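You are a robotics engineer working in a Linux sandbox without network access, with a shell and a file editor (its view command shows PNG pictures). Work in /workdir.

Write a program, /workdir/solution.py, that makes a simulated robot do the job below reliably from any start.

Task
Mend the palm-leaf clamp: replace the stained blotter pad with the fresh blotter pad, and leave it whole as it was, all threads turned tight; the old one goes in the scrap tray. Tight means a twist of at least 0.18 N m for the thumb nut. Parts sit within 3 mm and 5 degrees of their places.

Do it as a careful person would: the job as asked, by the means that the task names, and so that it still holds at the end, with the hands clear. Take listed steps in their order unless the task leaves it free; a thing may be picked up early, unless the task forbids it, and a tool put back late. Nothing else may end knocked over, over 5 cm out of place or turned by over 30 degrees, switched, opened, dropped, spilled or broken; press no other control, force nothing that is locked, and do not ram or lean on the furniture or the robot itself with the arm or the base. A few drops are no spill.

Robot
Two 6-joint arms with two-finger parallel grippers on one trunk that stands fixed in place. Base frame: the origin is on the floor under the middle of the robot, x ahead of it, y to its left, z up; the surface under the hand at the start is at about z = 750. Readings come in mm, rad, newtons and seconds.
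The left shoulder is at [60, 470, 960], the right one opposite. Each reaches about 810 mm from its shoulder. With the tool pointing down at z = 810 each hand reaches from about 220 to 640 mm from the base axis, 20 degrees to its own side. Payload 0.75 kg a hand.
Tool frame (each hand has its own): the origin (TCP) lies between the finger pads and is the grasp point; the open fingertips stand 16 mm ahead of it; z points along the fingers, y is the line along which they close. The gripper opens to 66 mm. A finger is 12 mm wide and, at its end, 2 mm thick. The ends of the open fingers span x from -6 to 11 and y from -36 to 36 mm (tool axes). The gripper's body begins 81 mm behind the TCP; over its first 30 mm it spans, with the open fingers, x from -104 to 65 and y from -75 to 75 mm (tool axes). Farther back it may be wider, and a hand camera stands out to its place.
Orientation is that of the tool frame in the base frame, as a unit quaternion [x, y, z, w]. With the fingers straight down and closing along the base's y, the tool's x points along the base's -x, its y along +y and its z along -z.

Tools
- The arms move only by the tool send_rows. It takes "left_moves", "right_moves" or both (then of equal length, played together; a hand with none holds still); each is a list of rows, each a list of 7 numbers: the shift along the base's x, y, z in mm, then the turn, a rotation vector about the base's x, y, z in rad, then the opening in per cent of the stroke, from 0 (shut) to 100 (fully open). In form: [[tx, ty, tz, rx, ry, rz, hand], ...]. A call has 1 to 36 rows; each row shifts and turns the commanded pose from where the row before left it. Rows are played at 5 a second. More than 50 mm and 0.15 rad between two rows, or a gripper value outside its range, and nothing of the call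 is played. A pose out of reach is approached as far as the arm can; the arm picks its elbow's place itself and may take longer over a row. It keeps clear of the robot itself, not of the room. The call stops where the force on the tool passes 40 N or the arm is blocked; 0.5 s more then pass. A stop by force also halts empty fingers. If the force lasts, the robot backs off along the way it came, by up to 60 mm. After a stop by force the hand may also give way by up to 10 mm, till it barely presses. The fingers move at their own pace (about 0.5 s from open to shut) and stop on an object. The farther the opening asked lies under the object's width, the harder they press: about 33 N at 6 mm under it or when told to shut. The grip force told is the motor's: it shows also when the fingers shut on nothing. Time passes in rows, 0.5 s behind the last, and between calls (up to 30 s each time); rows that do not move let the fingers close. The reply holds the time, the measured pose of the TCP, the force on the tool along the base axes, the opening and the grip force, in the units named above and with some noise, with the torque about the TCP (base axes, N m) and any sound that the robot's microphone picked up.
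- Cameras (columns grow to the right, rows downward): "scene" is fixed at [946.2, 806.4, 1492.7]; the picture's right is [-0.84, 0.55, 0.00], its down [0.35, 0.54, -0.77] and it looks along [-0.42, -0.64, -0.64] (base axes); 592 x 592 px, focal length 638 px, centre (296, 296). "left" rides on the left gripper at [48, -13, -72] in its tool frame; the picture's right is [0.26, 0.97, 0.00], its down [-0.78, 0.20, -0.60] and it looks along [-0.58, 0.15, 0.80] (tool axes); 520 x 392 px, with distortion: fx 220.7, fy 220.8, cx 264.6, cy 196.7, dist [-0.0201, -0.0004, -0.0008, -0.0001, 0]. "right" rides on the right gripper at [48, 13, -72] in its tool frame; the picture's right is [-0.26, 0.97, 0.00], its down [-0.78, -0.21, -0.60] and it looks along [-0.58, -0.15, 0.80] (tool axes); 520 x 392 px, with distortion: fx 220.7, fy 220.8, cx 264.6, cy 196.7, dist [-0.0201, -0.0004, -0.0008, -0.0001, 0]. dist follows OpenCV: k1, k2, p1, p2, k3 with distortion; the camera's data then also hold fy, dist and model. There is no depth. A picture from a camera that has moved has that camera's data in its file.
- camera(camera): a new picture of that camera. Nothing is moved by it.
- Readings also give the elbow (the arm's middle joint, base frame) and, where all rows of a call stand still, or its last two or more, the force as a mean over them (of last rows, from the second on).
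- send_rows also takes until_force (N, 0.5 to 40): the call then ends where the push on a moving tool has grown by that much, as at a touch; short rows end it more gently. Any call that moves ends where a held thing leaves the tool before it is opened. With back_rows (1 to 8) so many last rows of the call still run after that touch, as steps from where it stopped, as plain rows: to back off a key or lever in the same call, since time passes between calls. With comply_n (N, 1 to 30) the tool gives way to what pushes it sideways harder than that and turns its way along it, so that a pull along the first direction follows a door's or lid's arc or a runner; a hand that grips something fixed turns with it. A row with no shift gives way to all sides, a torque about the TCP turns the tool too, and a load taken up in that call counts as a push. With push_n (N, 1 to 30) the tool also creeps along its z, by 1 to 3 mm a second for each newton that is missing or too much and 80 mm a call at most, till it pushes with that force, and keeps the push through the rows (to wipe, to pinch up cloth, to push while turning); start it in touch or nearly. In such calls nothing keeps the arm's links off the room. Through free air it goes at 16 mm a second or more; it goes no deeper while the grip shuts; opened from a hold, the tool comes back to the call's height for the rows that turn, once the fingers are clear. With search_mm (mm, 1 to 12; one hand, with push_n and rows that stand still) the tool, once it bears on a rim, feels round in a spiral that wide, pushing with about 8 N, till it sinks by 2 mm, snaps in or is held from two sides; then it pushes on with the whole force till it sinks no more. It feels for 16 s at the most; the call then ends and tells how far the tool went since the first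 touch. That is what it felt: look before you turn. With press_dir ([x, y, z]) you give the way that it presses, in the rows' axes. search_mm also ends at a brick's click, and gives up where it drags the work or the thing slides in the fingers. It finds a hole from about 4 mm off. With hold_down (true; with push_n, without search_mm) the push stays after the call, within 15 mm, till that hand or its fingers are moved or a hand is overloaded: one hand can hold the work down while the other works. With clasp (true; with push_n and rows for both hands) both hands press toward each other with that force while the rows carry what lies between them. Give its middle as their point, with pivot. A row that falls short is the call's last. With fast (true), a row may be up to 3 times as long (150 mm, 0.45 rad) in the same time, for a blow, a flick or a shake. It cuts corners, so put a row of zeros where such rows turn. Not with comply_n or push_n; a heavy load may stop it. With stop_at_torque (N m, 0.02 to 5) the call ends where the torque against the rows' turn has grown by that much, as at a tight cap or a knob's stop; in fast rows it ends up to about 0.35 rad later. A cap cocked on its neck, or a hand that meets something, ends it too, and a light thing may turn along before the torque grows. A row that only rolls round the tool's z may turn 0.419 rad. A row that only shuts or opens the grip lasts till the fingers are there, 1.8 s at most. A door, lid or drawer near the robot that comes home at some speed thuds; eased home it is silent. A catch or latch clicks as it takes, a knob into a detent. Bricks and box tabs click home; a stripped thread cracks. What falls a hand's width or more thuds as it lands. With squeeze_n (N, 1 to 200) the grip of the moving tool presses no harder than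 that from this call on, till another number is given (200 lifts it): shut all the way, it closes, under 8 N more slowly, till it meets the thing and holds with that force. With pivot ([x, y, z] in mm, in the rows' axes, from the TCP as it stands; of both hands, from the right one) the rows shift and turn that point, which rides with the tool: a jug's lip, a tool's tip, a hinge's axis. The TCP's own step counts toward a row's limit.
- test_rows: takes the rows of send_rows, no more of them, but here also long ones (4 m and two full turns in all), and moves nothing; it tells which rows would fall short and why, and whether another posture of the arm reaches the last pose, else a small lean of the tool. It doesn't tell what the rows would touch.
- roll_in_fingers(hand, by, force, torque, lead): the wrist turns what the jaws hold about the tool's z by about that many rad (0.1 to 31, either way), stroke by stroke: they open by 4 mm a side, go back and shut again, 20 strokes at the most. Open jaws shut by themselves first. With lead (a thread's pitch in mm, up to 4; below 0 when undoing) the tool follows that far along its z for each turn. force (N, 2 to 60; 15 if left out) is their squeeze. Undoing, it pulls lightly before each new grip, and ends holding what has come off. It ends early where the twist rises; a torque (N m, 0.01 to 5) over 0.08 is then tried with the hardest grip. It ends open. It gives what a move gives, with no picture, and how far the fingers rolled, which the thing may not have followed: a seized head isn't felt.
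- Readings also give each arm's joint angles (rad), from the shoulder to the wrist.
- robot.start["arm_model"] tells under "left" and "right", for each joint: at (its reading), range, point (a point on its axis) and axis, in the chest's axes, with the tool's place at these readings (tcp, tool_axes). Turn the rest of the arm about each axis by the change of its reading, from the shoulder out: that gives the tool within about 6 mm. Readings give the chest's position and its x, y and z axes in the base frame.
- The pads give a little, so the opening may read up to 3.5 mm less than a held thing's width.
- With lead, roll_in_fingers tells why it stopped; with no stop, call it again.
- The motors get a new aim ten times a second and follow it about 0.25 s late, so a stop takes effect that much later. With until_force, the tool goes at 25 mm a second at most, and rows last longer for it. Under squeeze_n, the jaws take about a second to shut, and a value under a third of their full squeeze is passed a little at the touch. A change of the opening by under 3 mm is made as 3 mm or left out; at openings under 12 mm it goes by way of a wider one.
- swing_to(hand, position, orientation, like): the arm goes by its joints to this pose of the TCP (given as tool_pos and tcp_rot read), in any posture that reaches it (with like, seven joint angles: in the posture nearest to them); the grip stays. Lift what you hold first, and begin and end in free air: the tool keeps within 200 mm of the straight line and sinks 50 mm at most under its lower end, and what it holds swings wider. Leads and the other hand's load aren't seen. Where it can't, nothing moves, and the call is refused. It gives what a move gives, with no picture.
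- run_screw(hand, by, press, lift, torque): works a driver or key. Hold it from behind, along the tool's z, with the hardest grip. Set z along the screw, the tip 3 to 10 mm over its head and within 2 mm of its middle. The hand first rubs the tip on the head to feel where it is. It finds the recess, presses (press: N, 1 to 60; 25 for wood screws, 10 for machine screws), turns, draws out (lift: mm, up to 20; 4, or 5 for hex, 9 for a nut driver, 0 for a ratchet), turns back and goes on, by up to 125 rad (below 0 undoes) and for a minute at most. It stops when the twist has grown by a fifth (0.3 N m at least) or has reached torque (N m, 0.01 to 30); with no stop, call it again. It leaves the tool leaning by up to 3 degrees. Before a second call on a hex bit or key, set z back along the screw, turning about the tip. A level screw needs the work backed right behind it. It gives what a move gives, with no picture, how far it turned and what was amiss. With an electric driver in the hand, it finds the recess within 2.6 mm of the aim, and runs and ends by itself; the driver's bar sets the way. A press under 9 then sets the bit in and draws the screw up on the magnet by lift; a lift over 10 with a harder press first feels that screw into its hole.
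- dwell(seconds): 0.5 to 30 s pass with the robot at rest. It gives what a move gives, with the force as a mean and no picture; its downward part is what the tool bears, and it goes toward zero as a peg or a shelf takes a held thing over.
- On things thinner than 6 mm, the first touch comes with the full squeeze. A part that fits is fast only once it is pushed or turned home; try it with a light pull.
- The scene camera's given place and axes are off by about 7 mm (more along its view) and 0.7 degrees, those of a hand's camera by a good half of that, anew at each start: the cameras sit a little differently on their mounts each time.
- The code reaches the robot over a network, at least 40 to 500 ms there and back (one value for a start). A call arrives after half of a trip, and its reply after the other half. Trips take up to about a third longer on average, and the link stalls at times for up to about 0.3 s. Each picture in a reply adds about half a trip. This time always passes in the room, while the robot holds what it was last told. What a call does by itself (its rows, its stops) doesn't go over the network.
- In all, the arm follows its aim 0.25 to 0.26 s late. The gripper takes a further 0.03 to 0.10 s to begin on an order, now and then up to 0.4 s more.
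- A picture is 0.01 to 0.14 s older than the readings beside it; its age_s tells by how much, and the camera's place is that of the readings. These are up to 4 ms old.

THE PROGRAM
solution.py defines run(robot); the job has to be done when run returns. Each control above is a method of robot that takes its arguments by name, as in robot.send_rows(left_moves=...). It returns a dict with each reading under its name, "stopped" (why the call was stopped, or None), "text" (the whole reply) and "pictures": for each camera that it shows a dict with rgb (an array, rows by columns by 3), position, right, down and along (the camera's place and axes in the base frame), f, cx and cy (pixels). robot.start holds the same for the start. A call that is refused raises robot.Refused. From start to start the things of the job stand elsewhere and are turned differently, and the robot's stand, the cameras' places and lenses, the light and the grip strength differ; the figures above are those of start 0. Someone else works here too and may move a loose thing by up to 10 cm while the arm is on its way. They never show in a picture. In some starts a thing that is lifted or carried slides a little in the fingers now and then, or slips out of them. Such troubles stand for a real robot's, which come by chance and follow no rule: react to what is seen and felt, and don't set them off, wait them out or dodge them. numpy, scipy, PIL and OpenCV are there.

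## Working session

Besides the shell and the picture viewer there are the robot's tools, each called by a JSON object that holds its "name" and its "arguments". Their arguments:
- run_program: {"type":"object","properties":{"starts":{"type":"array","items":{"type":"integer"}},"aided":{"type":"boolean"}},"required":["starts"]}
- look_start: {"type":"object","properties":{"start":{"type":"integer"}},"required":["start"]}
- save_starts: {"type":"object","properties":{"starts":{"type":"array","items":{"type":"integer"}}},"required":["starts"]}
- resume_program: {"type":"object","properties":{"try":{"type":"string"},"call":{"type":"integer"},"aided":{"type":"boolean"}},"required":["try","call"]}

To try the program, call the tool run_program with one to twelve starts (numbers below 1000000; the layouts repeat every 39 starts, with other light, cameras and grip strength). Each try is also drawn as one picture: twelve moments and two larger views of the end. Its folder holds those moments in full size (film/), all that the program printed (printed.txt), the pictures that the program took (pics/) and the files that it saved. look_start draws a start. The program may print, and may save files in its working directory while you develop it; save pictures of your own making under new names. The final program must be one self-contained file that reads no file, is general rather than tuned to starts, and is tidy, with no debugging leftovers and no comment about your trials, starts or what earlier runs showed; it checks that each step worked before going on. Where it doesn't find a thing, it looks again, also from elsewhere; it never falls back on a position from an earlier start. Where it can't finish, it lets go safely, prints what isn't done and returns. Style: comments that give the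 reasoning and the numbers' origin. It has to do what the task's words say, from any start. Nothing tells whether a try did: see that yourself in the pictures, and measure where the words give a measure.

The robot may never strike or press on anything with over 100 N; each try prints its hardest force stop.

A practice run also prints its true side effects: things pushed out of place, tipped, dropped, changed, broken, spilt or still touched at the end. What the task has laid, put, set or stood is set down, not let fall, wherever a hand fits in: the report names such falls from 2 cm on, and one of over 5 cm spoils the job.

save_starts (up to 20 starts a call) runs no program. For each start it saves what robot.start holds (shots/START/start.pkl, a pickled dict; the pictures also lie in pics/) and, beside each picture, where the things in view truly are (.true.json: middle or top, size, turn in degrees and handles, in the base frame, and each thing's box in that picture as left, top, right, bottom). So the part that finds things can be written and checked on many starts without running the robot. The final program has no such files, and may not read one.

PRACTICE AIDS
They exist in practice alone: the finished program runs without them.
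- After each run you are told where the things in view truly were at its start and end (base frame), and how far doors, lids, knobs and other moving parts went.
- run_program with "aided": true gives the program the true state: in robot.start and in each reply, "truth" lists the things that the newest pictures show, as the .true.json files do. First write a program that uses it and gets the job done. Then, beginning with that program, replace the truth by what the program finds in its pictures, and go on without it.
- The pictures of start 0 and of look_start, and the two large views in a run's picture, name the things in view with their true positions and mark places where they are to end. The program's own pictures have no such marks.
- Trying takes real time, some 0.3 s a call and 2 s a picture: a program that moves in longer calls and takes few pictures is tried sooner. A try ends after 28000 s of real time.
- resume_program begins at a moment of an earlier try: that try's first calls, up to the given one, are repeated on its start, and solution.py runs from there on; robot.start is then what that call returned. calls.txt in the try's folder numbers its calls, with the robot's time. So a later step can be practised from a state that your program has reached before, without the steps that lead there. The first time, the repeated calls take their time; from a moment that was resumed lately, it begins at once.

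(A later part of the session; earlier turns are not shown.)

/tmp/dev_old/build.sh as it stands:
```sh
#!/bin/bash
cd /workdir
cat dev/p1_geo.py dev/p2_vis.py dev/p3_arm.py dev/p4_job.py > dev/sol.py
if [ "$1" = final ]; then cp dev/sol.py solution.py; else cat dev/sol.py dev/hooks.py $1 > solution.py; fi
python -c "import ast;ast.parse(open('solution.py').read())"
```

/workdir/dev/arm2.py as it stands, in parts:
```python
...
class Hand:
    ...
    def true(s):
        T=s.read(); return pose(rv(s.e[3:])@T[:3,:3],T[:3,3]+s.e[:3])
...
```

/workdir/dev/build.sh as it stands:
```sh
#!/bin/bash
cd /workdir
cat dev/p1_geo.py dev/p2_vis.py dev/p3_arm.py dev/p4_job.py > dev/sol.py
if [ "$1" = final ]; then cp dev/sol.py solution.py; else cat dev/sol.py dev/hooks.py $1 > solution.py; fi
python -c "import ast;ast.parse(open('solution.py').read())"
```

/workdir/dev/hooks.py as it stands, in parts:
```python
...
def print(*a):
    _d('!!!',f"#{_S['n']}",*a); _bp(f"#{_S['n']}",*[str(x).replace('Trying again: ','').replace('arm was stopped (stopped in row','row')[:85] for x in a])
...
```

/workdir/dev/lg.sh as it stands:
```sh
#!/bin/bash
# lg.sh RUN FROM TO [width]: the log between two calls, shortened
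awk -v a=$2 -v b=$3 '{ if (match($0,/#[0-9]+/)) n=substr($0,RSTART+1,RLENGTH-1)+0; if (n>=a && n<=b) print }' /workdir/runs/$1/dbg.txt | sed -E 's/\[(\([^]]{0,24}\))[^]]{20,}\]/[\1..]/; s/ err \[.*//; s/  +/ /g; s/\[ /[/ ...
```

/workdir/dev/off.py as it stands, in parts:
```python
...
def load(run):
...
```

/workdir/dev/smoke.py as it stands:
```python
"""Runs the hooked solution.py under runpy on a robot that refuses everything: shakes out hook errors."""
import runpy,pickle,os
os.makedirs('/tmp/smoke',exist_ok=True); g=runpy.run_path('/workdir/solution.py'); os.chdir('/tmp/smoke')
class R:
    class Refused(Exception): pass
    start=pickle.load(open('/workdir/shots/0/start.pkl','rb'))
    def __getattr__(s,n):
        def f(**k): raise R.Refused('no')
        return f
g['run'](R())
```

```bash
cd /workdir && dev/lg.sh 050_start5072 725 775 200; echo; dev/lg.sh 050_start5084 524 534 200
```

```text
 #725 see l right nut [(1.0, 0)] OK [506.7 52.5 838.2] 89.3 true [505.0, 53.0, 845.0] -110.0 0
 #726 grip right nut gap 25.1 force 29.6 moved [0.5 0.2 0.5]
 #727 sweep [-0.5 -0.7 -0.4] [0.3 -0.2 -0.2] F [-12.2, 9.4, -0.2] Mz 0.06 gap 25.1
 #729 sweep [-0.2 0.3 -0.8] [-0.1 0.1 -0.4] F [-10.3, 10.7, -0.1] Mz -0.06 gap 50.1
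 #730 see l right nut [(1.0, 0)] OK [506.7 52.5 837.7] 89.3 true [505.0, 53.0, 845.0] 159.0 0
 #731 grip right nut gap 25.1 force 26.6 moved [0.2 -0.2 0.1]
 #732 sweep [-0.7 -1.2 -0.1] [0.1 -0.4 -0.3] F [-10.3, 7.6, -0.1] Mz 0.1 gap 25.1
 #734 sweep [-0.3 1.7 -0.5] [-0.2 0.1 -0.3] F [-9.5, 11.5, -0.6] Mz 0.0 gap 49.0
 #735 see l right nut [(1.0, 0)] OK [506.5 52.5 837.3] 89.3 true [505.0, 53.0, 845.0] 70.0 0
 #736 down l [503. 52. 861.] miss [-0.3 0.8 -2.1] [0.3 0.2 -0.1] F [1.2, -1.5, 0.1] r 577
 #737 see l right nut [(1.0, 0)] OK [506.6 52.7 837.4] 89.3 true [505.0, 53.0, 845.0] 70.0 0
 #738 grip right nut gap 25.1 force 29.6 moved [-0.3 -0.5 -0. ]
 #739 sweep [-0.7 -0.2 -2.2] [0.1 0.1 0. ] F [-4.5, 3.3, -6.0] Mz 0.02 gap 25.1
 #740 sweep [-0.8 -0.2 -1.9] [0.1 0.3 0.8] F [-10.8, 6.6, -0.5] Mz 0.25 gap 25.1
 #742 sweep [-0.1 0.2 -0.1] [0. 0.1 -0.2] F [-10.0, 10.5, -0.1] Mz -0.03 gap 50.1
 #743 see l right nut [(1.0, 0)] OK [506.3 52.6 837.2] 89.3 true [504.0, 53.0, 845.0] -19.0 0
 #744 grip right nut gap 25.2 force 26.8 moved [0.4 -0.3 0.4]
 STOP 745 stopped in row 3 (left hand): the held thing left the tool; the commanded pose is now the 
!!! #745 Trying again: the left arm was stopped (stopped in row 3 (left hand): the held thing left the tool; the commanded pose is now the measured one).
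 #748 move l [495. 47. 922.] miss [2.7 -2.3 5. ] [-0.5 -0.7 0. ] F [2.3, -2.4, -4.5] r 583
 #749 move l [497. 44. 937.] miss [2.2 -2.5 9.8] [-0.9 -0.9 0.1] F [-5.8, 6.5, -3.4] r 587
 #751 move l [503. 52. 911.] miss [-0.5 -0.4 4.3] [-0.1 -0.3 -0.3] F [5.6, -5.4, 2.6] r 587
 #752 see l right nut [(1.0, 0)] OK [514.2 48.6 836.9] 89.3 true [513.0, 49.0, 845.0] 40.0 0
 #753 down l [511. 49. 866.] miss [0.1 -0. -1. ] [0. -0. -0.2] F [6.4, -6.9, 1.2] r 585
 #754 see l right nut [(1.0, 0)] OK [514.6 48.3 837.3] 89.3 true [513.0, 49.0, 845.0] 40.0 0
 #755 down l [511. 48. 861.] miss [0.5 0.3 0.8] [-0. 0.1 0. ] F [-0.6, 1.8, -0.9] r 585
 #756 see l right nut [(1.0, 0)] OK [514.7 48.4 837.3] 89.3 true [513.0, 49.0, 845.0] 40.0 0
 #757 grip right nut gap 26.7 force 32.3 moved [-0.3 -0.4 0. ]
#757 t=1233.2 tighten ['left', 'right nut']
 #758 sweep [0.3 -0.3 0.8] [-0.2 -0.1 0.6] F [-4.2, 3.5, 1.9] Mz 0.12 gap 26.7
 #759 sweep [-0.3 -0.7 1. ] [-0.1 0.1 1.6] F [-13.3, 9.4, 0.9] Mz 0.36 gap 26.7
 #761 sweep [0.1 -0.2 0. ] [-0.2 -0. -0.1] F [-11.3, 13.0, -0.7] Mz -0.05 gap 49.6
 #762 see l right nut [(1.0, 0)] OK [514.8 48.4 837.3] 89.3 true [513.0, 49.0, 845.0] -49.0 0
 #763 grip right nut gap 26.8 force 32.8 moved [0.3 0.1 0.3]
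 #764 sweep [0.5 -0.2 0.1] [-0.4 -0.1 1.9] F [9.5, -11.1, 0.7] Mz 0.33 gap 26.8
 #765 sweep [-0.4 -0.1 -0.1] [-0.6 0. 1.7] F [13.5, -15.0, -0.8] Mz 0.31 gap 27.0
 #766 sweep [-1. 0.2 -0.3] [0. 0.1 0.7] F [9.3, -9.7, 0.4] Mz 0.09 gap 26.7
 #767 sweep [-0.9 0.5 -0.1] [0. 0.1 0.2] F [8.6, -9.3, 1.5] Mz -0.04 gap 25.5
 #768 sweep [-0.1 -0.1 -0.4] [-0.6 0.4 2. ] F [-2.2, 0.3, 1.4] Mz 0.38 gap 25.2
 #769 sweep [-0.2 -0.1 -0.4] [-0.2 0.6 2.6] F [-4.5, 2.5, 0.8] Mz 0.44 gap 25.2
 #772 see l right nut [(1.0, 0)] OK [514.2 47.5 837.2] 89.3 true [513.0, 49.0, 845.0] -76.0 0
 #773 move l [513. 51. 905.] miss [-0.8 0.4 -3.5] [0.3 0.3 -0.2] F [2.2, -2.9, -5.0] r 577
=== #774 t=1253.6 STEP look the clamp over
 #775 move l [450. 145. 960.] miss [-0. 0. -0.2] [-0. -0. -0.1] F [11.2, -9.0, -0.2] r 545

 #524 see l left nut [(1.0, 0)] OK [298.6 126.3 750.4] -90.3 true [304.0, 129.0, 758.0] -25.0 0
 #525 down l [299. 126. 778.] miss [-0.4 0.3 1.9] [-0.1 0. 0.1] F [-4.2, 6.4, 1.3] r 419
 #526 down l [299. 126. 778.] miss [0.9 -0.2 -0.1] [-0.2 -0.2 0.1] F [0.9, -0.9, -0.7] r 419
 #527 see l left nut [(1.0, 0)] OK [298.5 126. 750.7] -90.3 true [304.0, 129.0, 758.0] -25.0 0
 #528 down l [299. 126. 773.] miss [-1.6 -0.7 0.3] [-0.2 0. -0.3] F [0.5, 1.0, 0.2] r 418
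 #529 see l left nut [(0.2, 0)] FAIL [298.5 126. 750.7] -90.3 true [305.0, 95.0, 758.0] -67.0 0
 #530 see l left nut [(1.0, 0), (0.07, 21)] FAIL [298.5 126. 750.7] -90.3 true [305.0, 95.0, 758.0] -67.0 0
!!! #530 Trying again: the left nut isn't where it was.
 #533 move l [297. 126. 833.] miss [-0.9 0.2 0.5] [0.1 0.3 -0.1] F [0.7, -0.7, -5.5] r 424
#533 t=879.4 find_again ['left nut']
 #534 see l left nut askew [(1.0, 0), (0.9, 0)] OK [346. 209.9 749.3] -90.3 true [350.0, 212.0, 758.0] -30.0 0
 TRUTH
```

```bash
cd /workdir; python - <<'E'
import json,glob
for s in range(39):
    seen={}
    for f in glob.glob(f'shots/{s}/**/*.true.json',recursive=True):
        d=json.load(open(f))
        L=d if isinstance(d,list) else d.get('things',d)
        for t in L:
            if 'fresh' in t['name'] or 'stained' in t['name']: seen[t['name'][:5]]=(t.get('centre'),t.get('yaw'))
    print(s,seen)
E
f=$(ls shots/0/pics/*scene*.true.json); cat $f | head -c 2500
```

```text
0 {'fresh': ([494.0, -174.0, 755.0], -91.0), 'stain': ([410.0, 65.0, 793.0], -90.0)}
1 {'fresh': ([580.0, -292.0, 755.0], 85.0), 'stain': ([460.0, 115.0, 793.0], -90.0)}
2 {'fresh': ([583.0, -257.0, 755.0], -87.0), 'stain': ([510.0, 115.0, 793.0], -90.0)}
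3 {'fresh': ([546.0, -194.0, 755.0], -90.0), 'stain': ([460.0, 115.0, 793.0], -90.0)}
4 {'fresh': ([512.0, -165.0, 755.0], -85.0), 'stain': ([410.0, 115.0, 793.0], -90.0)}
5 {'fresh': ([530.0, -248.0, 755.0], 91.0), 'stain': ([410.0, 65.0, 793.0], -90.0)}
6 {'fresh': ([533.0, -253.0, 755.0], 94.0), 'stain': ([410.0, 65.0, 793.0], -90.0)}
7 {'fresh': ([534.0, -279.0, 755.0], -95.0), 'stain': ([410.0, 65.0, 793.0], -90.0)}
8 {'fresh': ([520.0, -218.0, 755.0], 95.0), 'stain': ([410.0, 65.0, 793.0], -90.0)}
9 {'fresh': ([604.0, -166.0, 755.0], -93.0), 'stain': ([510.0, 115.0, 793.0], -90.0)}
10 {'fresh': ([508.0, -231.0, 755.0], -78.0), 'stain': ([410.0, 115.0, 793.0], -90.0)}
11 {'fresh': ([614.0, -194.0, 755.0], -84.0), 'stain': ([510.0, 165.0, 793.0], -90.0)}
12 {'fresh': ([525.0, -303.0, 755.0], -93.0), 'stain': ([410.0, 15.0, 793.0], -90.0)}
13 {'fresh': ([486.0, -309.0, 755.0], 97.0), 'stain': ([410.0, 65.0, 793.0], -90.0)}
14 {'fresh': ([547.0, -206.0, 755.0], -93.0), 'stain': ([460.0, 65.0, 793.0], -90.0)}
15 {'fresh': ([503.0, -228.0, 755.0], -78.0), 'stain': ([410.0, 65.0, 793.0], -90.0)}
16 {'fresh': ([527.0, -382.0, 755.0], -93.0), 'stain': ([410.0, 15.0, 793.0], -90.0)}
17 {'fresh': ([535.0, -329.0, 755.0], -90.0), 'stain': ([410.0, 15.0, 793.0], -90.0)}
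18 {'fresh': ([555.0, -329.0, 755.0], 73.0), 'stain': ([460.0, 115.0, 793.0], -90.0)}
19 {'fresh': ([604.0, -120.0, 755.0], 98.0), 'stain': ([510.0, 115.0, 793.0], -90.0)}
20 {'fresh': ([527.0, -240.0, 755.0], -87.0), 'stain': ([410.0, 115.0, 793.0], -90.0)}
21 {'fresh': ([506.0, -276.0, 755.0], -95.0), 'stain': ([410.0, 65.0, 793.0], -90.0)}
22 {'fresh': ([544.0, -368.0, 755.0], -90.0), 'stain': ([410.0, -35.0, 793.0], -90.0)}
23 {'fresh': ([579.0, -257.0, 755.0], -93.0), 'stain': ([460.0, 115.0, 793.0], -90.0)}
24 {'fresh': ([552.0, -230.0, 755.0], -91.0), 'stain': ([460.0, 115.0, 793.0], -90.0)}
25 {'fresh': ([528.0, -145.0, 755.0], 84.0), 'stain': ([410.0, 115.0, 793.0], -90.0)}
26 {'fresh': ([560.0, -329.0, 755.0], 94.0), 'stain': ([460.0, 115.0, 793.0], -90.0)}
27 {'fresh': ([535.0, -145.0, 755.0], 87.0), 'stain': ([410.0, 15.0, 793.0], -90.0)}
28 {'fresh': ([498.0, -272.0, 755.0], -103.0), 'stain': ([410.0, 115.0, 793.0], -90.0)}
29 {'fresh': ([560.0, -289.0, 755.0], 99.0), 'stain': ([460.0, 165.0, 793.0], -90.0)}
30 {'fresh': ([514.0, -31.0, 755.0], -82.0), 'stain': ([410.0, 165.0, 793.0], -90.0)}
31 {'fresh': ([555.0, -171.0, 755.0], -89.0), 'stain': ([460.0, 115.0, 793.0], -90.0)}
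32 {'fresh': ([528.0, -183.0, 755.0], -88.0), 'stain': ([410.0, 165.0, 793.0], -90.0)}
33 {'fresh': ([525.0, -197.0, 755.0], 90.0), 'stain': ([410.0, 65.0, 793.0], -90.0)}
34 {'fresh': ([498.0, -285.0, 755.0], -82.0), 'stain': ([410.0, 15.0, 793.0], -90.0)}
35 {'fresh': ([572.0, -256.0, 755.0], -83.0), 'stain': ([460.0, 115.0, 793.0], -90.0)}
36 {'fresh': ([531.0, -302.0, 755.0], -85.0), 'stain': ([410.0, 65.0, 793.0], -90.0)}
37 {'fresh': ([638.0, -149.0, 755.0], -89.0), 'stain': ([510.0, 115.0, 793.0], -90.0)}
38 {'fresh': ([567.0, -186.0, 755.0], 78.0), 'stain': ([460.0, 65.0, 793.0], -90.0)}
{"time_s": 0.0, "things": [{"name": "blotter pad", "centre": [410.0, 65.0, 770.0], "size": [250.0, 50.0, 10.0], "yaw": -90.0, "tilt": 0, "foot_top_z": [765.0, 775.0], "box": [278, 246, 379, 323]}, {"name": "dark leaf bundle", "centre": [410.0, 65.0, 781.0], "size": [250.0, 50.0, 13.0], "yaw": -90.0, "tilt": 0, "foot_top_z": [775.0, 788.0], "box": [277, 239, 380, 319]}, {"name": "fresh blotter pad", "centre": [494.0, -174.0, 755.0], "size": [250.0, 50.0, 10.0], "yaw": -91.0, "tilt": 0, "foot_top_z": [750.0, 760.0], "box": [186, 201, 264, 272]}, {"name": "pale leaf bundle", "centre": [410.0, 65.0, 804.0], "size": [250.0, 50.0, 13.0], "yaw": -90.0, "tilt": 0, "foot_top_z": [798.0, 811.0], "box": [277, 229, 381, 308]}, {"name": "blotter pad", "centre": [410.0, 65.0, 816.0], "size": [250.0, 50.0, 10.0], "yaw": -90.0, "tilt": 0, "foot_top_z": [811.0, 821.0], "box": [277, 226, 382, 302]}, {"name": "clamp board", "centre": [410.0, 65.0, 829.0], "size": [250.0, 54.0, 16.0], "yaw": -90.0, "tilt": 0, "foot_top_z": [821.0, 837.0], "box": [276, 210, 383, 298]}, {"name": "thumb nut", "centre": [410.0, 130.0, 845.0], "size": [28.0, 28.0, 16.0], "yaw": -90.0, "tilt": 0, "foot_top_z": [837.0, 853.0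], "box": [340, 253, 357, 269]}, {"name": "thumb nut", "centre": [410.0, 0.0, 845.0], "size": [28.0, 28.0, 16.0], "yaw": -90.0, "tilt": 0, "foot_top_z": [837.0, 853.0], "box": [298, 217, 314, 231]}, {"name": "stained blotter pad", "centre": [410.0, 65.0, 793.0], "size": [250.0, 50.0, 10.0], "yaw": -90.0, "tilt": 0, "foot_top_z": [788.0, 798.0], "box": [277, 235, 380, 313]}, {"name": "scrap", "top": [380.0, -275.0, 754.0], "size": [284.0, 94.0], "yaw": -90.0}, {"name": "clamp bed", "centre": [410.0, 65.0, 797.0], "size": [290.0, 70.0, 93.0], "yaw": -90.0, "tilt": 0, "foot_top_z": [750.0, 843.0], "box": [268, 243, 390, 337]}, {"name": "leaflet", "centre": [428.0, 453.0, 883.0], "size": [420.0, 193.0, 265.0], "yaw": -91.0, "tilt": 0, "foot_top_z": [750.0, 1015.0], "box": [330, 217, 592, 592]}, {"name": "scrap tray", "centre": [380.0, -275.0, 761.0], "size": [290.0, 100.0, 22.0], "yaw": -90.0, "tilt": 0, "foot_top_z": [750.0, 772.0], "box": [199, 158, 298, 235]}, {"name": "fanned book", "centre": [680.0, -12.0, 853.0], "size": [192.0, 142.0, 206.0], "yaw": -71.0, "tilt": 0, "foot_top_z": [750.0, 956.0], "box": [112, 182, 226, 338]}, {"name": "toppled book", "centre": [718.0, 175.0, 765.0], "size": [135.0, 195.0, 30.0], "yaw": -174.0, "tilt": 0, "foot_top_z": [750.0, 780.0], "box": [1
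```

```bash
cd /workdir && dev/build.sh && timeout 500 python dev/smoke.py 2>&1 | tail -5; dev/build.sh final && wc -l solution.py && awk 'length>122' solution.py | wc -l && grep -n -i -E 'debug|truth|pickle|open\(|imwrite|run [0-9]|start [0-9]|trial' solution.py; python -m pyflakes solution.py 2>&1 | head
```

```text
#0 no.
#0 Giving up: 10 tries weren't enough.  Not done: find the clamp, the tray and the fresh
#0 On the way out: no.
#0 On the way out: no.
END None
2038 solution.py
0
python3.13: No module named pyflakes
```

```bash
cd /workdir && cat dev/p1_geo.py && sed -n 1,300p dev/p2_vis.py
```

```text
"""Mend the palm-leaf clamp: swap its stained blotter pad for the fresh one.

The two thumb nuts come off, the plates above the stained pad go onto a pile, the
stained pad goes into the scrap tray, and the clamp is built up again round the
fresh pad.  What only the other arm can reach is passed on by way of the table.

Two things make this hard.  The hand is not where the motors say, so every grip
and every fit is aimed with the hand's own camera, by fitting the known shape of
the thing to the edges in the picture.  And the joints are soft and sticky, so the
commands are led by a model of sag and friction that is learnt as the arm moves.

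Lengths are in mm and angles in rad; poses are 4 x 4 matrices in the base frame.
"""
import cv2
import numpy as np
from scipy.spatial.transform import Rotation

TABLE = 750.0

# The clamp: a bed with two posts, on which plates with two holes are stacked.
LENGTH = 250.0              # of every plate
BED = (290.0, 70.0, 15.0)
POST_AT = 65.0              # posts and holes lie this far either side of the middle
POST_TOP = 93.0             # over the table
POST_RADIUS, POST_FLAT = 3.0, 2.2     # radii of a post and of its top within the chamfer
HOLE_RADIUS = 4.2
NUT_RADIUS, NUT_HEIGHT, BORE_RADIUS = 13.8, 16.0, 2.8
COLLAR_RADIUS, COLLAR_HEIGHT = 8.7, 6.0       # the nut is a disc on a collar
PITCH = 1.0                 # of the thread
THREAD_TURNS = 5.5          # from tight to free
TRAY = (290.0, 100.0, 22.0)
TRAY_FLOOR = 4.0

# The hand and the arm.
STROKE = 66.0               # the gripper's full opening
TIP = 16.6                  # the fingertips stand this far ahead of the TCP
NUT_DEPTH = 11.0            # a nut is turned about the point this far ahead of the TCP, 5 mm under its top
WRIST = 199.7               # from the wrist's centre to the TCP
FULL_REACH = 596.0          # shoulder to wrist; at 606 the elbow is straight
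EASY_REACH = 578.0          # beyond this the nearly straight arm is hard to steer
LEAST_REACH = 280.0         # at 257 the elbow folds no further
STAND = (165.0, TABLE + 112)    # the robot keeps its hands off its own stand, so far forward and so high
UP = np.array([0.0, 0.0, 1.0])


class Mishap(Exception):
    """A step went wrong in a way that is worth another go."""


class Failure(Exception):
    """The job can't be finished."""


# ---------------------------------------------------------------- geometry

def rot(vector):
    return cv2.Rodrigues(np.array(vector, float))[0]


def rotvec(R):
    return Rotation.from_matrix(R).as_rotvec()


def pose(R=np.eye(3), p=(0, 0, 0)):
    T = np.eye(4)
    T[:3, :3], T[:3, 3] = R, p
    return T


def inverse(T):
    return pose(T[:3, :3].T, -T[:3, :3].T @ T[:3, 3])


def apply(T, points):
    return np.asarray(points, float) @ T[:3, :3].T + T[:3, 3]


def twist(x):
    return pose(rot(x[3:]), x[:3])


def untwist(T):
    return np.r_[T[:3, 3], rotvec(T[:3, :3])]


def flat(x, y, z, yaw):
    return pose(rot(yaw * UP), (x, y, z))


def yaw_of(T):
    return np.arctan2(T[1, 0], T[0, 0])


def raised(T, height):
    return pose(p=height * UP) @ T


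def turned(T, point, angle):
    """The pose turned about the vertical through the point."""
    R = rot(angle * UP)
    return pose(R, point - R @ point) @ T


def upright(T):
    return T[2, 2] < -0.9999


def between(A, B, share):
    turn = rotvec(B[:3, :3] @ A[:3, :3].T)
    return pose(rot(share * turn) @ A[:3, :3], A[:3, 3] + share * (B[:3, 3] - A[:3, 3]))


def apart(A, B):
    """Distance and angle between two poses."""
    return np.linalg.norm(A[:3, 3] - B[:3, 3]), np.linalg.norm(rotvec(A[:3, :3].T @ B[:3, :3]))


def hand_pose(point, heading, lean=0.0, ahead=0.0):
    """The hand pointing down, its camera looking toward heading and its fingers leaning that
    way.  They close level, across the heading; point lies on their axis, ahead of the TCP."""
    R = rot(heading * UP) @ np.diag([-1.0, 1.0, -1.0]) @ rot([0, -lean, 0])
    return pose(R, point - ahead * R[:, 2])


def ramp(x, zero, one):
    return np.clip((x - zero) / (one - zero), 0, 1)


# ---------------------------------------------------------------- shapes

class Shape:
    """Points along a thing's edges with their directions, and the boxes that can hide them.
    The origin is the middle of the underside, and x runs along the thing."""

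    def __init__(self, tolerance=1.0):
        self.lines, self.boxes, self.drums = [], [], []
        self.tolerance = tolerance      # pixels by which an edge may miss and still count as met

    def line(self, a, b, weight=1.0, spacing=4.0):
        a, b = np.array(a, float), np.array(b, float)
        length = np.linalg.norm(b - a)
        along = (b - a) / length
        steps = np.linspace(3, length - 3, max(2, int(length / spacing)))[:, None]    # corners are blurred
        self.lines.append((a + steps * along, np.tile(along, (len(steps), 1)), weight))

    def circle(self, centre, radius, count, weight=1.0, start=0.0, span=2 * np.pi):
        angle = start + (np.arange(count) + 0.5) * span / count
        cos, sin, zero = np.cos(angle), np.sin(angle), np.zeros(count)
        self.lines.append((centre + radius * np.c_[cos, sin, zero], np.c_[-sin, cos, zero], weight))

    def rectangle(self, length, width, z, weight=1.0):
        corners = np.array([(-1, -1), (1, -1), (1, 1), (-1, 1), (-1, -1)]) * (length / 2, width / 2)
        for k in range(4):
            self.line((*corners[k], z), (*corners[k + 1], z), weight, 2.5 if k % 2 else 5.0)

    def box(self, length, width, low, high, x=0.0):
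        self.boxes.append((np.array([x - length / 2, -width / 2, low]), np.array([x + length / 2, width / 2, high])))

    def drum(self, radius, low, high, eye):
        """A cylinder round the z axis: its rims, and its two sides as the eye sees them."""
        for z in (low, high):
            self.circle((0, 0, z), radius, int(3.5 * radius))
        distance = np.hypot(*eye[:2])
        for angle in np.array([-1, 1]) * np.arccos(radius / distance) if distance > radius else []:
            side = rot(angle * UP) @ (eye * (1, 1, 0)) * radius / distance
            self.line(side + (low - 2) * UP, side + (high + 2) * UP, spacing=2.5)
        self.drums.append((radius, low, high))

    def seen_from(self, eye):
        """Points, directions, weights and line numbers of what the boxes and drums don't hide."""
        points, along = (np.vstack([line[k] for line in self.lines]) for k in (0, 1))
        number = np.concatenate([[k] * len(line[0]) for k, line in enumerate(self.lines)])
        weight = np.array([line[2] for line in self.lines])[number]
        ray = eye - points
        ray[np.abs(ray) < 1e-9] = 1e-9
        seen = np.ones(len(points), bool)
        for low, high in self.boxes:
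            a, b = (low + 0.05 - points) / ray, (high - 0.05 - points) / ray
            enter, leave = np.minimum(a, b).max(1), np.maximum(a, b).min(1)
            seen &= (leave <= np.maximum(enter, 0)) | (enter >= 1)
        for radius, low, high in self.drums:
            enter, leave = np.sort((np.array([[low + 0.05], [high - 0.05]]) - points[:, 2]) / ray[:, 2], 0)
            nearest = np.clip(-(points * ray)[:, :2].sum(1) / (ray ** 2)[:, :2].sum(1), np.maximum(enter, 0), leave)
            seen &= (leave <= 0) | (np.hypot(*(points + nearest[:, None] * ray)[:, :2].T) > radius - 0.1)
        return points[seen], along[seen], weight[seen], number[seen]


class Thing:
    """A box-shaped thing that is told from the others by its colour."""

    def __init__(self, name, colour, length, width, height):
        self.name, self.colour = name, colour
        self.length, self.width, self.height = length, width, height
        self.pose = None        # where it was last seen
        self.rest = TABLE       # the height of what it lies on
        self.askew = False      # it has fallen, and may lie at any height and tilt
        self.twin = None        # another thing that looks the same

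    def face(self):
        """Colour, length, width, foot and top of the part that it is found by."""
        return self.colour, self.length, self.width, 0.0, self.height

    def outline(self, eye):
        """The border of that part's colour, anticlockwise: a side that faces the eye ends at its foot."""
        _, length, width, foot, top = self.face()
        shape = Shape(2.0)
        corners = np.array([(-1, -1), (1, -1), (1, 1), (-1, 1), (-1, -1)]) * (length / 2, width / 2)
        for a, b in zip(corners, corners[1:]):
            middle = (a + b) / 2
            z = foot if (eye[:2] - middle) @ middle > 0 else top
            shape.line((*a, z), (*b, z), spacing=3.0 if a[0] == b[0] else 6.0)
        return shape

    def shape(self, eye):
        shape = Shape()
        shape.rectangle(self.length, self.width, self.height)
        shape.rectangle(self.length, self.width, 0.0, 0.3)     # the foot is soft with shadow
        shape.box(self.length, self.width, 0.0, self.height)
        return shape

    def narrowest(self):
        """The least width by which the fingers may get it."""
        return self.width

    def corners(self):
        return np.array([(x * self.length / 2, y * self.width / 2, z * self.height)
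                         for x in (-1, 1) for y in (-1, 1) for z in (0, 1)])

    def hull(self):
        """Points all along its long edges, which the lens bends."""
        return np.linspace(*self.corners().reshape(2, 4, 3), 30).reshape(-1, 3)

    def foot(self, P):
        """The height of its lowest point, if it is at P."""
        return apply(P, self.hull())[:, 2].min()

    def middle(self):
        return apply(self.pose, (0, 0, self.height / 2))

    def meets(self, points, margin=2.0, boxes=None):
        """For each point, whether it comes within the margin of the thing."""
        local = apply(inverse(self.pose), points)
        return np.any([np.all((local > low - margin) & (local < high + margin), 1)
                       for low, high in boxes or self.shape(UP).boxes], 0)

    def rests_on(self, other, T):
        return Thing.meets(other, apply(T, self.hull()), 7, [other.corners()[[0, -1]]]).any()

    def could_be_seen(self, T, eye, others):
        """Whether, at T, it would rest on something and the others wouldn't hide it from the eye."""
        sight = np.linspace(apply(T, self.height / 2 * UP), eye, 200)
        rests = abs(self.foot(T) - TABLE) < 7 or any(self.rests_on(other, T) for other in others)
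        return rests and not any(other.meets(sight, 0).any() for other in others)


class Tray(Thing):
    def meets(self, points, margin=2.0):
        over_floor = np.all(np.abs(apply(inverse(self.pose), points)[:, :2]) < np.divide(TRAY[:2], 2) - 4 - margin, 1)
        return super().meets(points, margin) & ~over_floor


class Plate(Thing):
    def __init__(self, name, colour, width, height):
        super().__init__(name, colour, LENGTH, width, height)

    def shape(self, eye):
        shape = super().shape(eye)
        for x in (-POST_AT, POST_AT):
            shape.circle((x, 0, self.height), HOLE_RADIUS, 12)
        return shape

    def attitudes(self):
        """It may lean on something with either long edge."""
        return [pose(rot([roll, 0, 0])) for roll in (0.0, 0.6, -0.6, 1.2, -1.2)]


class Nut(Thing):
    def __init__(self, name, post):
        super().__init__(name, "gold", 2 * NUT_RADIUS, 2 * NUT_RADIUS, NUT_HEIGHT)
        self.post = post        # where its post stands along the clamp
        self.turns = 0.0        # how far it is undone

    def face(self):
        """Upright, its top is an even gold.  The rest mirrors, but is always poor in blue."""
        return ("brass", 24.0, 24.0, 0.0, 10.0) if self.askew else super().face()

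    def outline(self, eye):
        shape = Shape(1.7)                                      # the rim is knurled
        if self.askew:      # the convex hull of its edges, as the eye sees them
            points = np.vstack([line[0] for line in self.shape(eye).lines])
            rays = (points - eye) @ Rotation.align_vectors([eye - 10 * UP], [UP])[0].as_matrix()
            hull = points[cv2.convexHull((rays[:, :2] / rays[:, 2:]).astype("f4") * 1e3, returnPoints=False)[:, 0]]
            along = np.roll(hull, -1, 0) - hull
            shape.lines.append((hull + along / 2, along / np.linalg.norm(along, axis=1)[:, None], 1.0))
        else:
            shape.circle((0, 0, NUT_HEIGHT), NUT_RADIUS, 48)
        return shape

    def shape(self, eye):
        shape = Shape(0.6 + 110 / np.linalg.norm(eye) if self.askew else 1.7)
        shape.circle((0, 0, NUT_HEIGHT), BORE_RADIUS, 12)
        if self.askew:
            shape.circle((0, 0, 0), BORE_RADIUS + 0.4, 12)
            shape.drum(NUT_RADIUS, COLLAR_HEIGHT, NUT_HEIGHT, eye)
            shape.drum(COLLAR_RADIUS, 0.0, COLLAR_HEIGHT, eye)
        else:
            shape.circle((0, 0, NUT_HEIGHT), NUT_RADIUS, 48)
        return shape

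    def attitudes(self):
        """It comes to rest upright, on the edges of collar and disc, on its rim or upside down."""
        tilts = [np.zeros(3), np.array([np.pi, 0, 0])]
        tilts += [tilt * np.array([np.cos(a), np.sin(a), 0])
                  for tilt in (0.87, np.pi / 2) for a in np.arange(10) * np.pi / 5]
        return [pose(rot(tilt), 10 * UP) @ pose(p=-10 * UP) for tilt in tilts]

    def grasp(self, heading, lean, P=None):
        """The hand on the middle of its disc, were it at P; the fingertips stay 3 mm over what it lies on."""
        P = self.pose if P is None else P
        point = apply(P, (NUT_HEIGHT + COLLAR_HEIGHT) / 2 * UP)
        point[2] = max(point[2], self.foot(P) + 8.5) + 6 * abs(np.sin(lean))
        return hand_pose(point, heading, lean, NUT_DEPTH)

    def narrowest(self):
        return self.height if self.askew else self.width

    def rests_on(self, other, T):
        """Unlike a plate, it can't overhang."""
        return other.meets(np.array([(*apply(T, self.height / 2 * UP)[:2], self.foot(T) - 2)]), 6).any()

    def meets(self, points, margin=2.0):
        return np.linalg.norm(points - self.middle(), axis=1) < NUT_RADIUS + 1 + margin

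    def hull(self):
        return np.array([(radius * np.cos(a), radius * np.sin(a), z) for a in np.arange(24) * np.pi / 12
                         for radius, z in ((COLLAR_RADIUS, 0), (NUT_RADIUS, COLLAR_HEIGHT), (NUT_RADIUS, NUT_HEIGHT))])


class Clamp(Thing):
    def __init__(self, plates, nuts):
        super().__init__("clamp", None, BED[0], BED[1], POST_TOP)
        self.plates, self.nuts = plates, nuts       # what is on it now, from the bed up

    def top(self):
        return BED[2] + sum(plate.height for plate in self.plates)

    def at(self, along, across, height):
        return self.pose @ pose(p=(along, across, height))

    def nut_height(self, nut):
        return TABLE + self.top() + PITCH * np.clip(nut.turns, 0, THREAD_TURNS)

    def place_parts(self):
        """Give what is on the clamp the poses that follow from the clamp's own."""
        z = BED[2]
        for plate in self.plates:
            plate.pose, z = self.at(0, 0, z), z + plate.height
        for nut in self.nuts:
            nut.rest = self.nut_height(nut)
            nut.pose = self.at(nut.post, 0, nut.rest - TABLE)

    def corners(self):
        return super().corners() * (1, 1, 1 + NUT_HEIGHT / POST_TOP * bool(self.nuts))

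    def face(self):
        plate = self.plates[-1]
        return plate.colour, LENGTH, plate.width, self.top() - plate.height, self.top()

    def shape(self, eye):
        # The plates have play on the posts, so the top one decides; its edges are the surest to be seen.
        shape = Shape()
        shape.rectangle(BED[0], BED[1], BED[2], 0.3)
        shape.rectangle(BED[0], BED[1], 0.0, 0.15)
        shape.box(BED[0], BED[1], 0.0, BED[2])
        z = BED[2]
        for plate in self.plates:
            if z == BED[2] or plate.width > self.plates[0].width:
                shape.rectangle(LENGTH, plate.width, z, 0.6 if plate is self.plates[-1] else 0.15)
            shape.rectangle(LENGTH, plate.width, z + plate.height, 1.0 if plate is self.plates[-1] else 0.15)
            shape.box(LENGTH, plate.width, z, z + plate.height)
            z += plate.height
        for nut in self.nuts:
            shape.box(nut.length, nut.width, z, z + NUT_HEIGHT + THREAD_TURNS * PITCH, nut.post)
        for x in self.bare_posts():
            shape.circle((x, 0, z), HOLE_RADIUS, 24)
            shape.box(1.7 * POST_RADIUS, 1.7 * POST_RADIUS, z, POST_TOP, x)
        return shape

    def bare_posts(self):
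        return [x for x in (-POST_AT, POST_AT) if all(nut.post != x for nut in self.nuts)]

    def post_outline(self, x, eye):
        """Two lines across the view of the post, and the far side of its chamfer."""
        shape, across = Shape(), np.cross(UP, eye - (x, 0, 0))
        shape.circle((x, 0, POST_TOP - 0.6), POST_RADIUS, 12, start=np.arctan2(across[1], across[0]), span=np.pi)
        for side in POST_RADIUS * np.outer((-1, 1), across / np.linalg.norm(across)):
            shape.line(side + (x, 0, self.top() - 2), side + (x, 0, POST_TOP + 1), spacing=1.5)
        return shape


# ---------------------------------------------------------------- pictures

# Colours are told by the logarithms r = ln(R / G), b = ln(B / G) and v = mean ln(RGB), of
# which r and b barely change with the light.  Each limit lies between the colour's own
# values and those of the wooden table (r = 0.21, b = -0.18, v = 4.8).
COLOURS = {
    "red": lambda r, b, v: ramp(r + b, 0.1, 0.3) * ramp(r, 0.1, 0.2),
    "white": lambda r, b, v: ramp(b - r, -0.22, -0.1) * ramp(b - r, 0.35, 0.2) * ramp(v, 4.5, 4.9),
    "blue": lambda r, b, v: ramp(b - r, 0.15, 0.35) * ramp(v, 3.4, 3.8),
    "yellow": lambda r, b, v: ramp(r + b, -0.12, -0.24) * ramp(r - b, 0.12, 0.22) * ramp(v, 3.2, 3.5),
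    "glare": lambda r, b, v: ramp(v - r - 0.8 * b, 5.38, 5.46),     # brass that mirrors a lamp is cream to white
    "gold": lambda *logs: np.maximum(COLOURS["yellow"](*logs), COLOURS["glare"](*logs)),
    "brass": lambda r, b, v: np.maximum(ramp(b, -0.35, -0.55), COLOURS["glare"](r, b, v)),
    "green": lambda r, b, v: ramp(r + b, -0.04, -0.09) * ramp(np.abs(r - b), 0.3, 0.2) * ramp(v, 3.4, 3.8),
    "wood": lambda r, b, v: ramp(r - b, 0.14, 0.24) * ramp(np.abs(r + b), 0.25, 0.15) * ramp(v, 3.7, 4.0),
}

# One finger in the tool frame, with x counted from the axis that the hand turns about and y from
# its inner face: the three edges that the hand's camera sees (tip, back and outer) and the
# corners of all that it hides.
FINGER_EDGES = [((6.4, 0, TIP), (-0.2, 0, TIP), 8),
                ((-2.5, 0.33, 13.3), (-23.2, 5.94, -43.3), 20),
                ((8.86, 3.43, 13.8), (15.82, 18.16, -20.7), 20)]
FINGER_HULL = np.array([(8.3, 0, TIP), (-1.3, 0, TIP), (-25.6, 6.6, -50), (-41, 10, -70), (-41, 60, -70),
                        (24, 60, -40), (21, 22, -22), (17.7, 22.1, -25), (8.3, 2.2, TIP)])
```

```bash
cd /workdir && mkdir -p bak18 && cp dev/p1_geo.py dev/p2_vis.py dev/p3_arm.py dev/p4_job.py dev/hooks.py solution.py bak18/ && tail -3 solution.py && md5sum solution.py
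```

```text
def run(robot):
    Job(robot).work()
68cd0c0122690e398ee854cc3db2347c  solution.py
```

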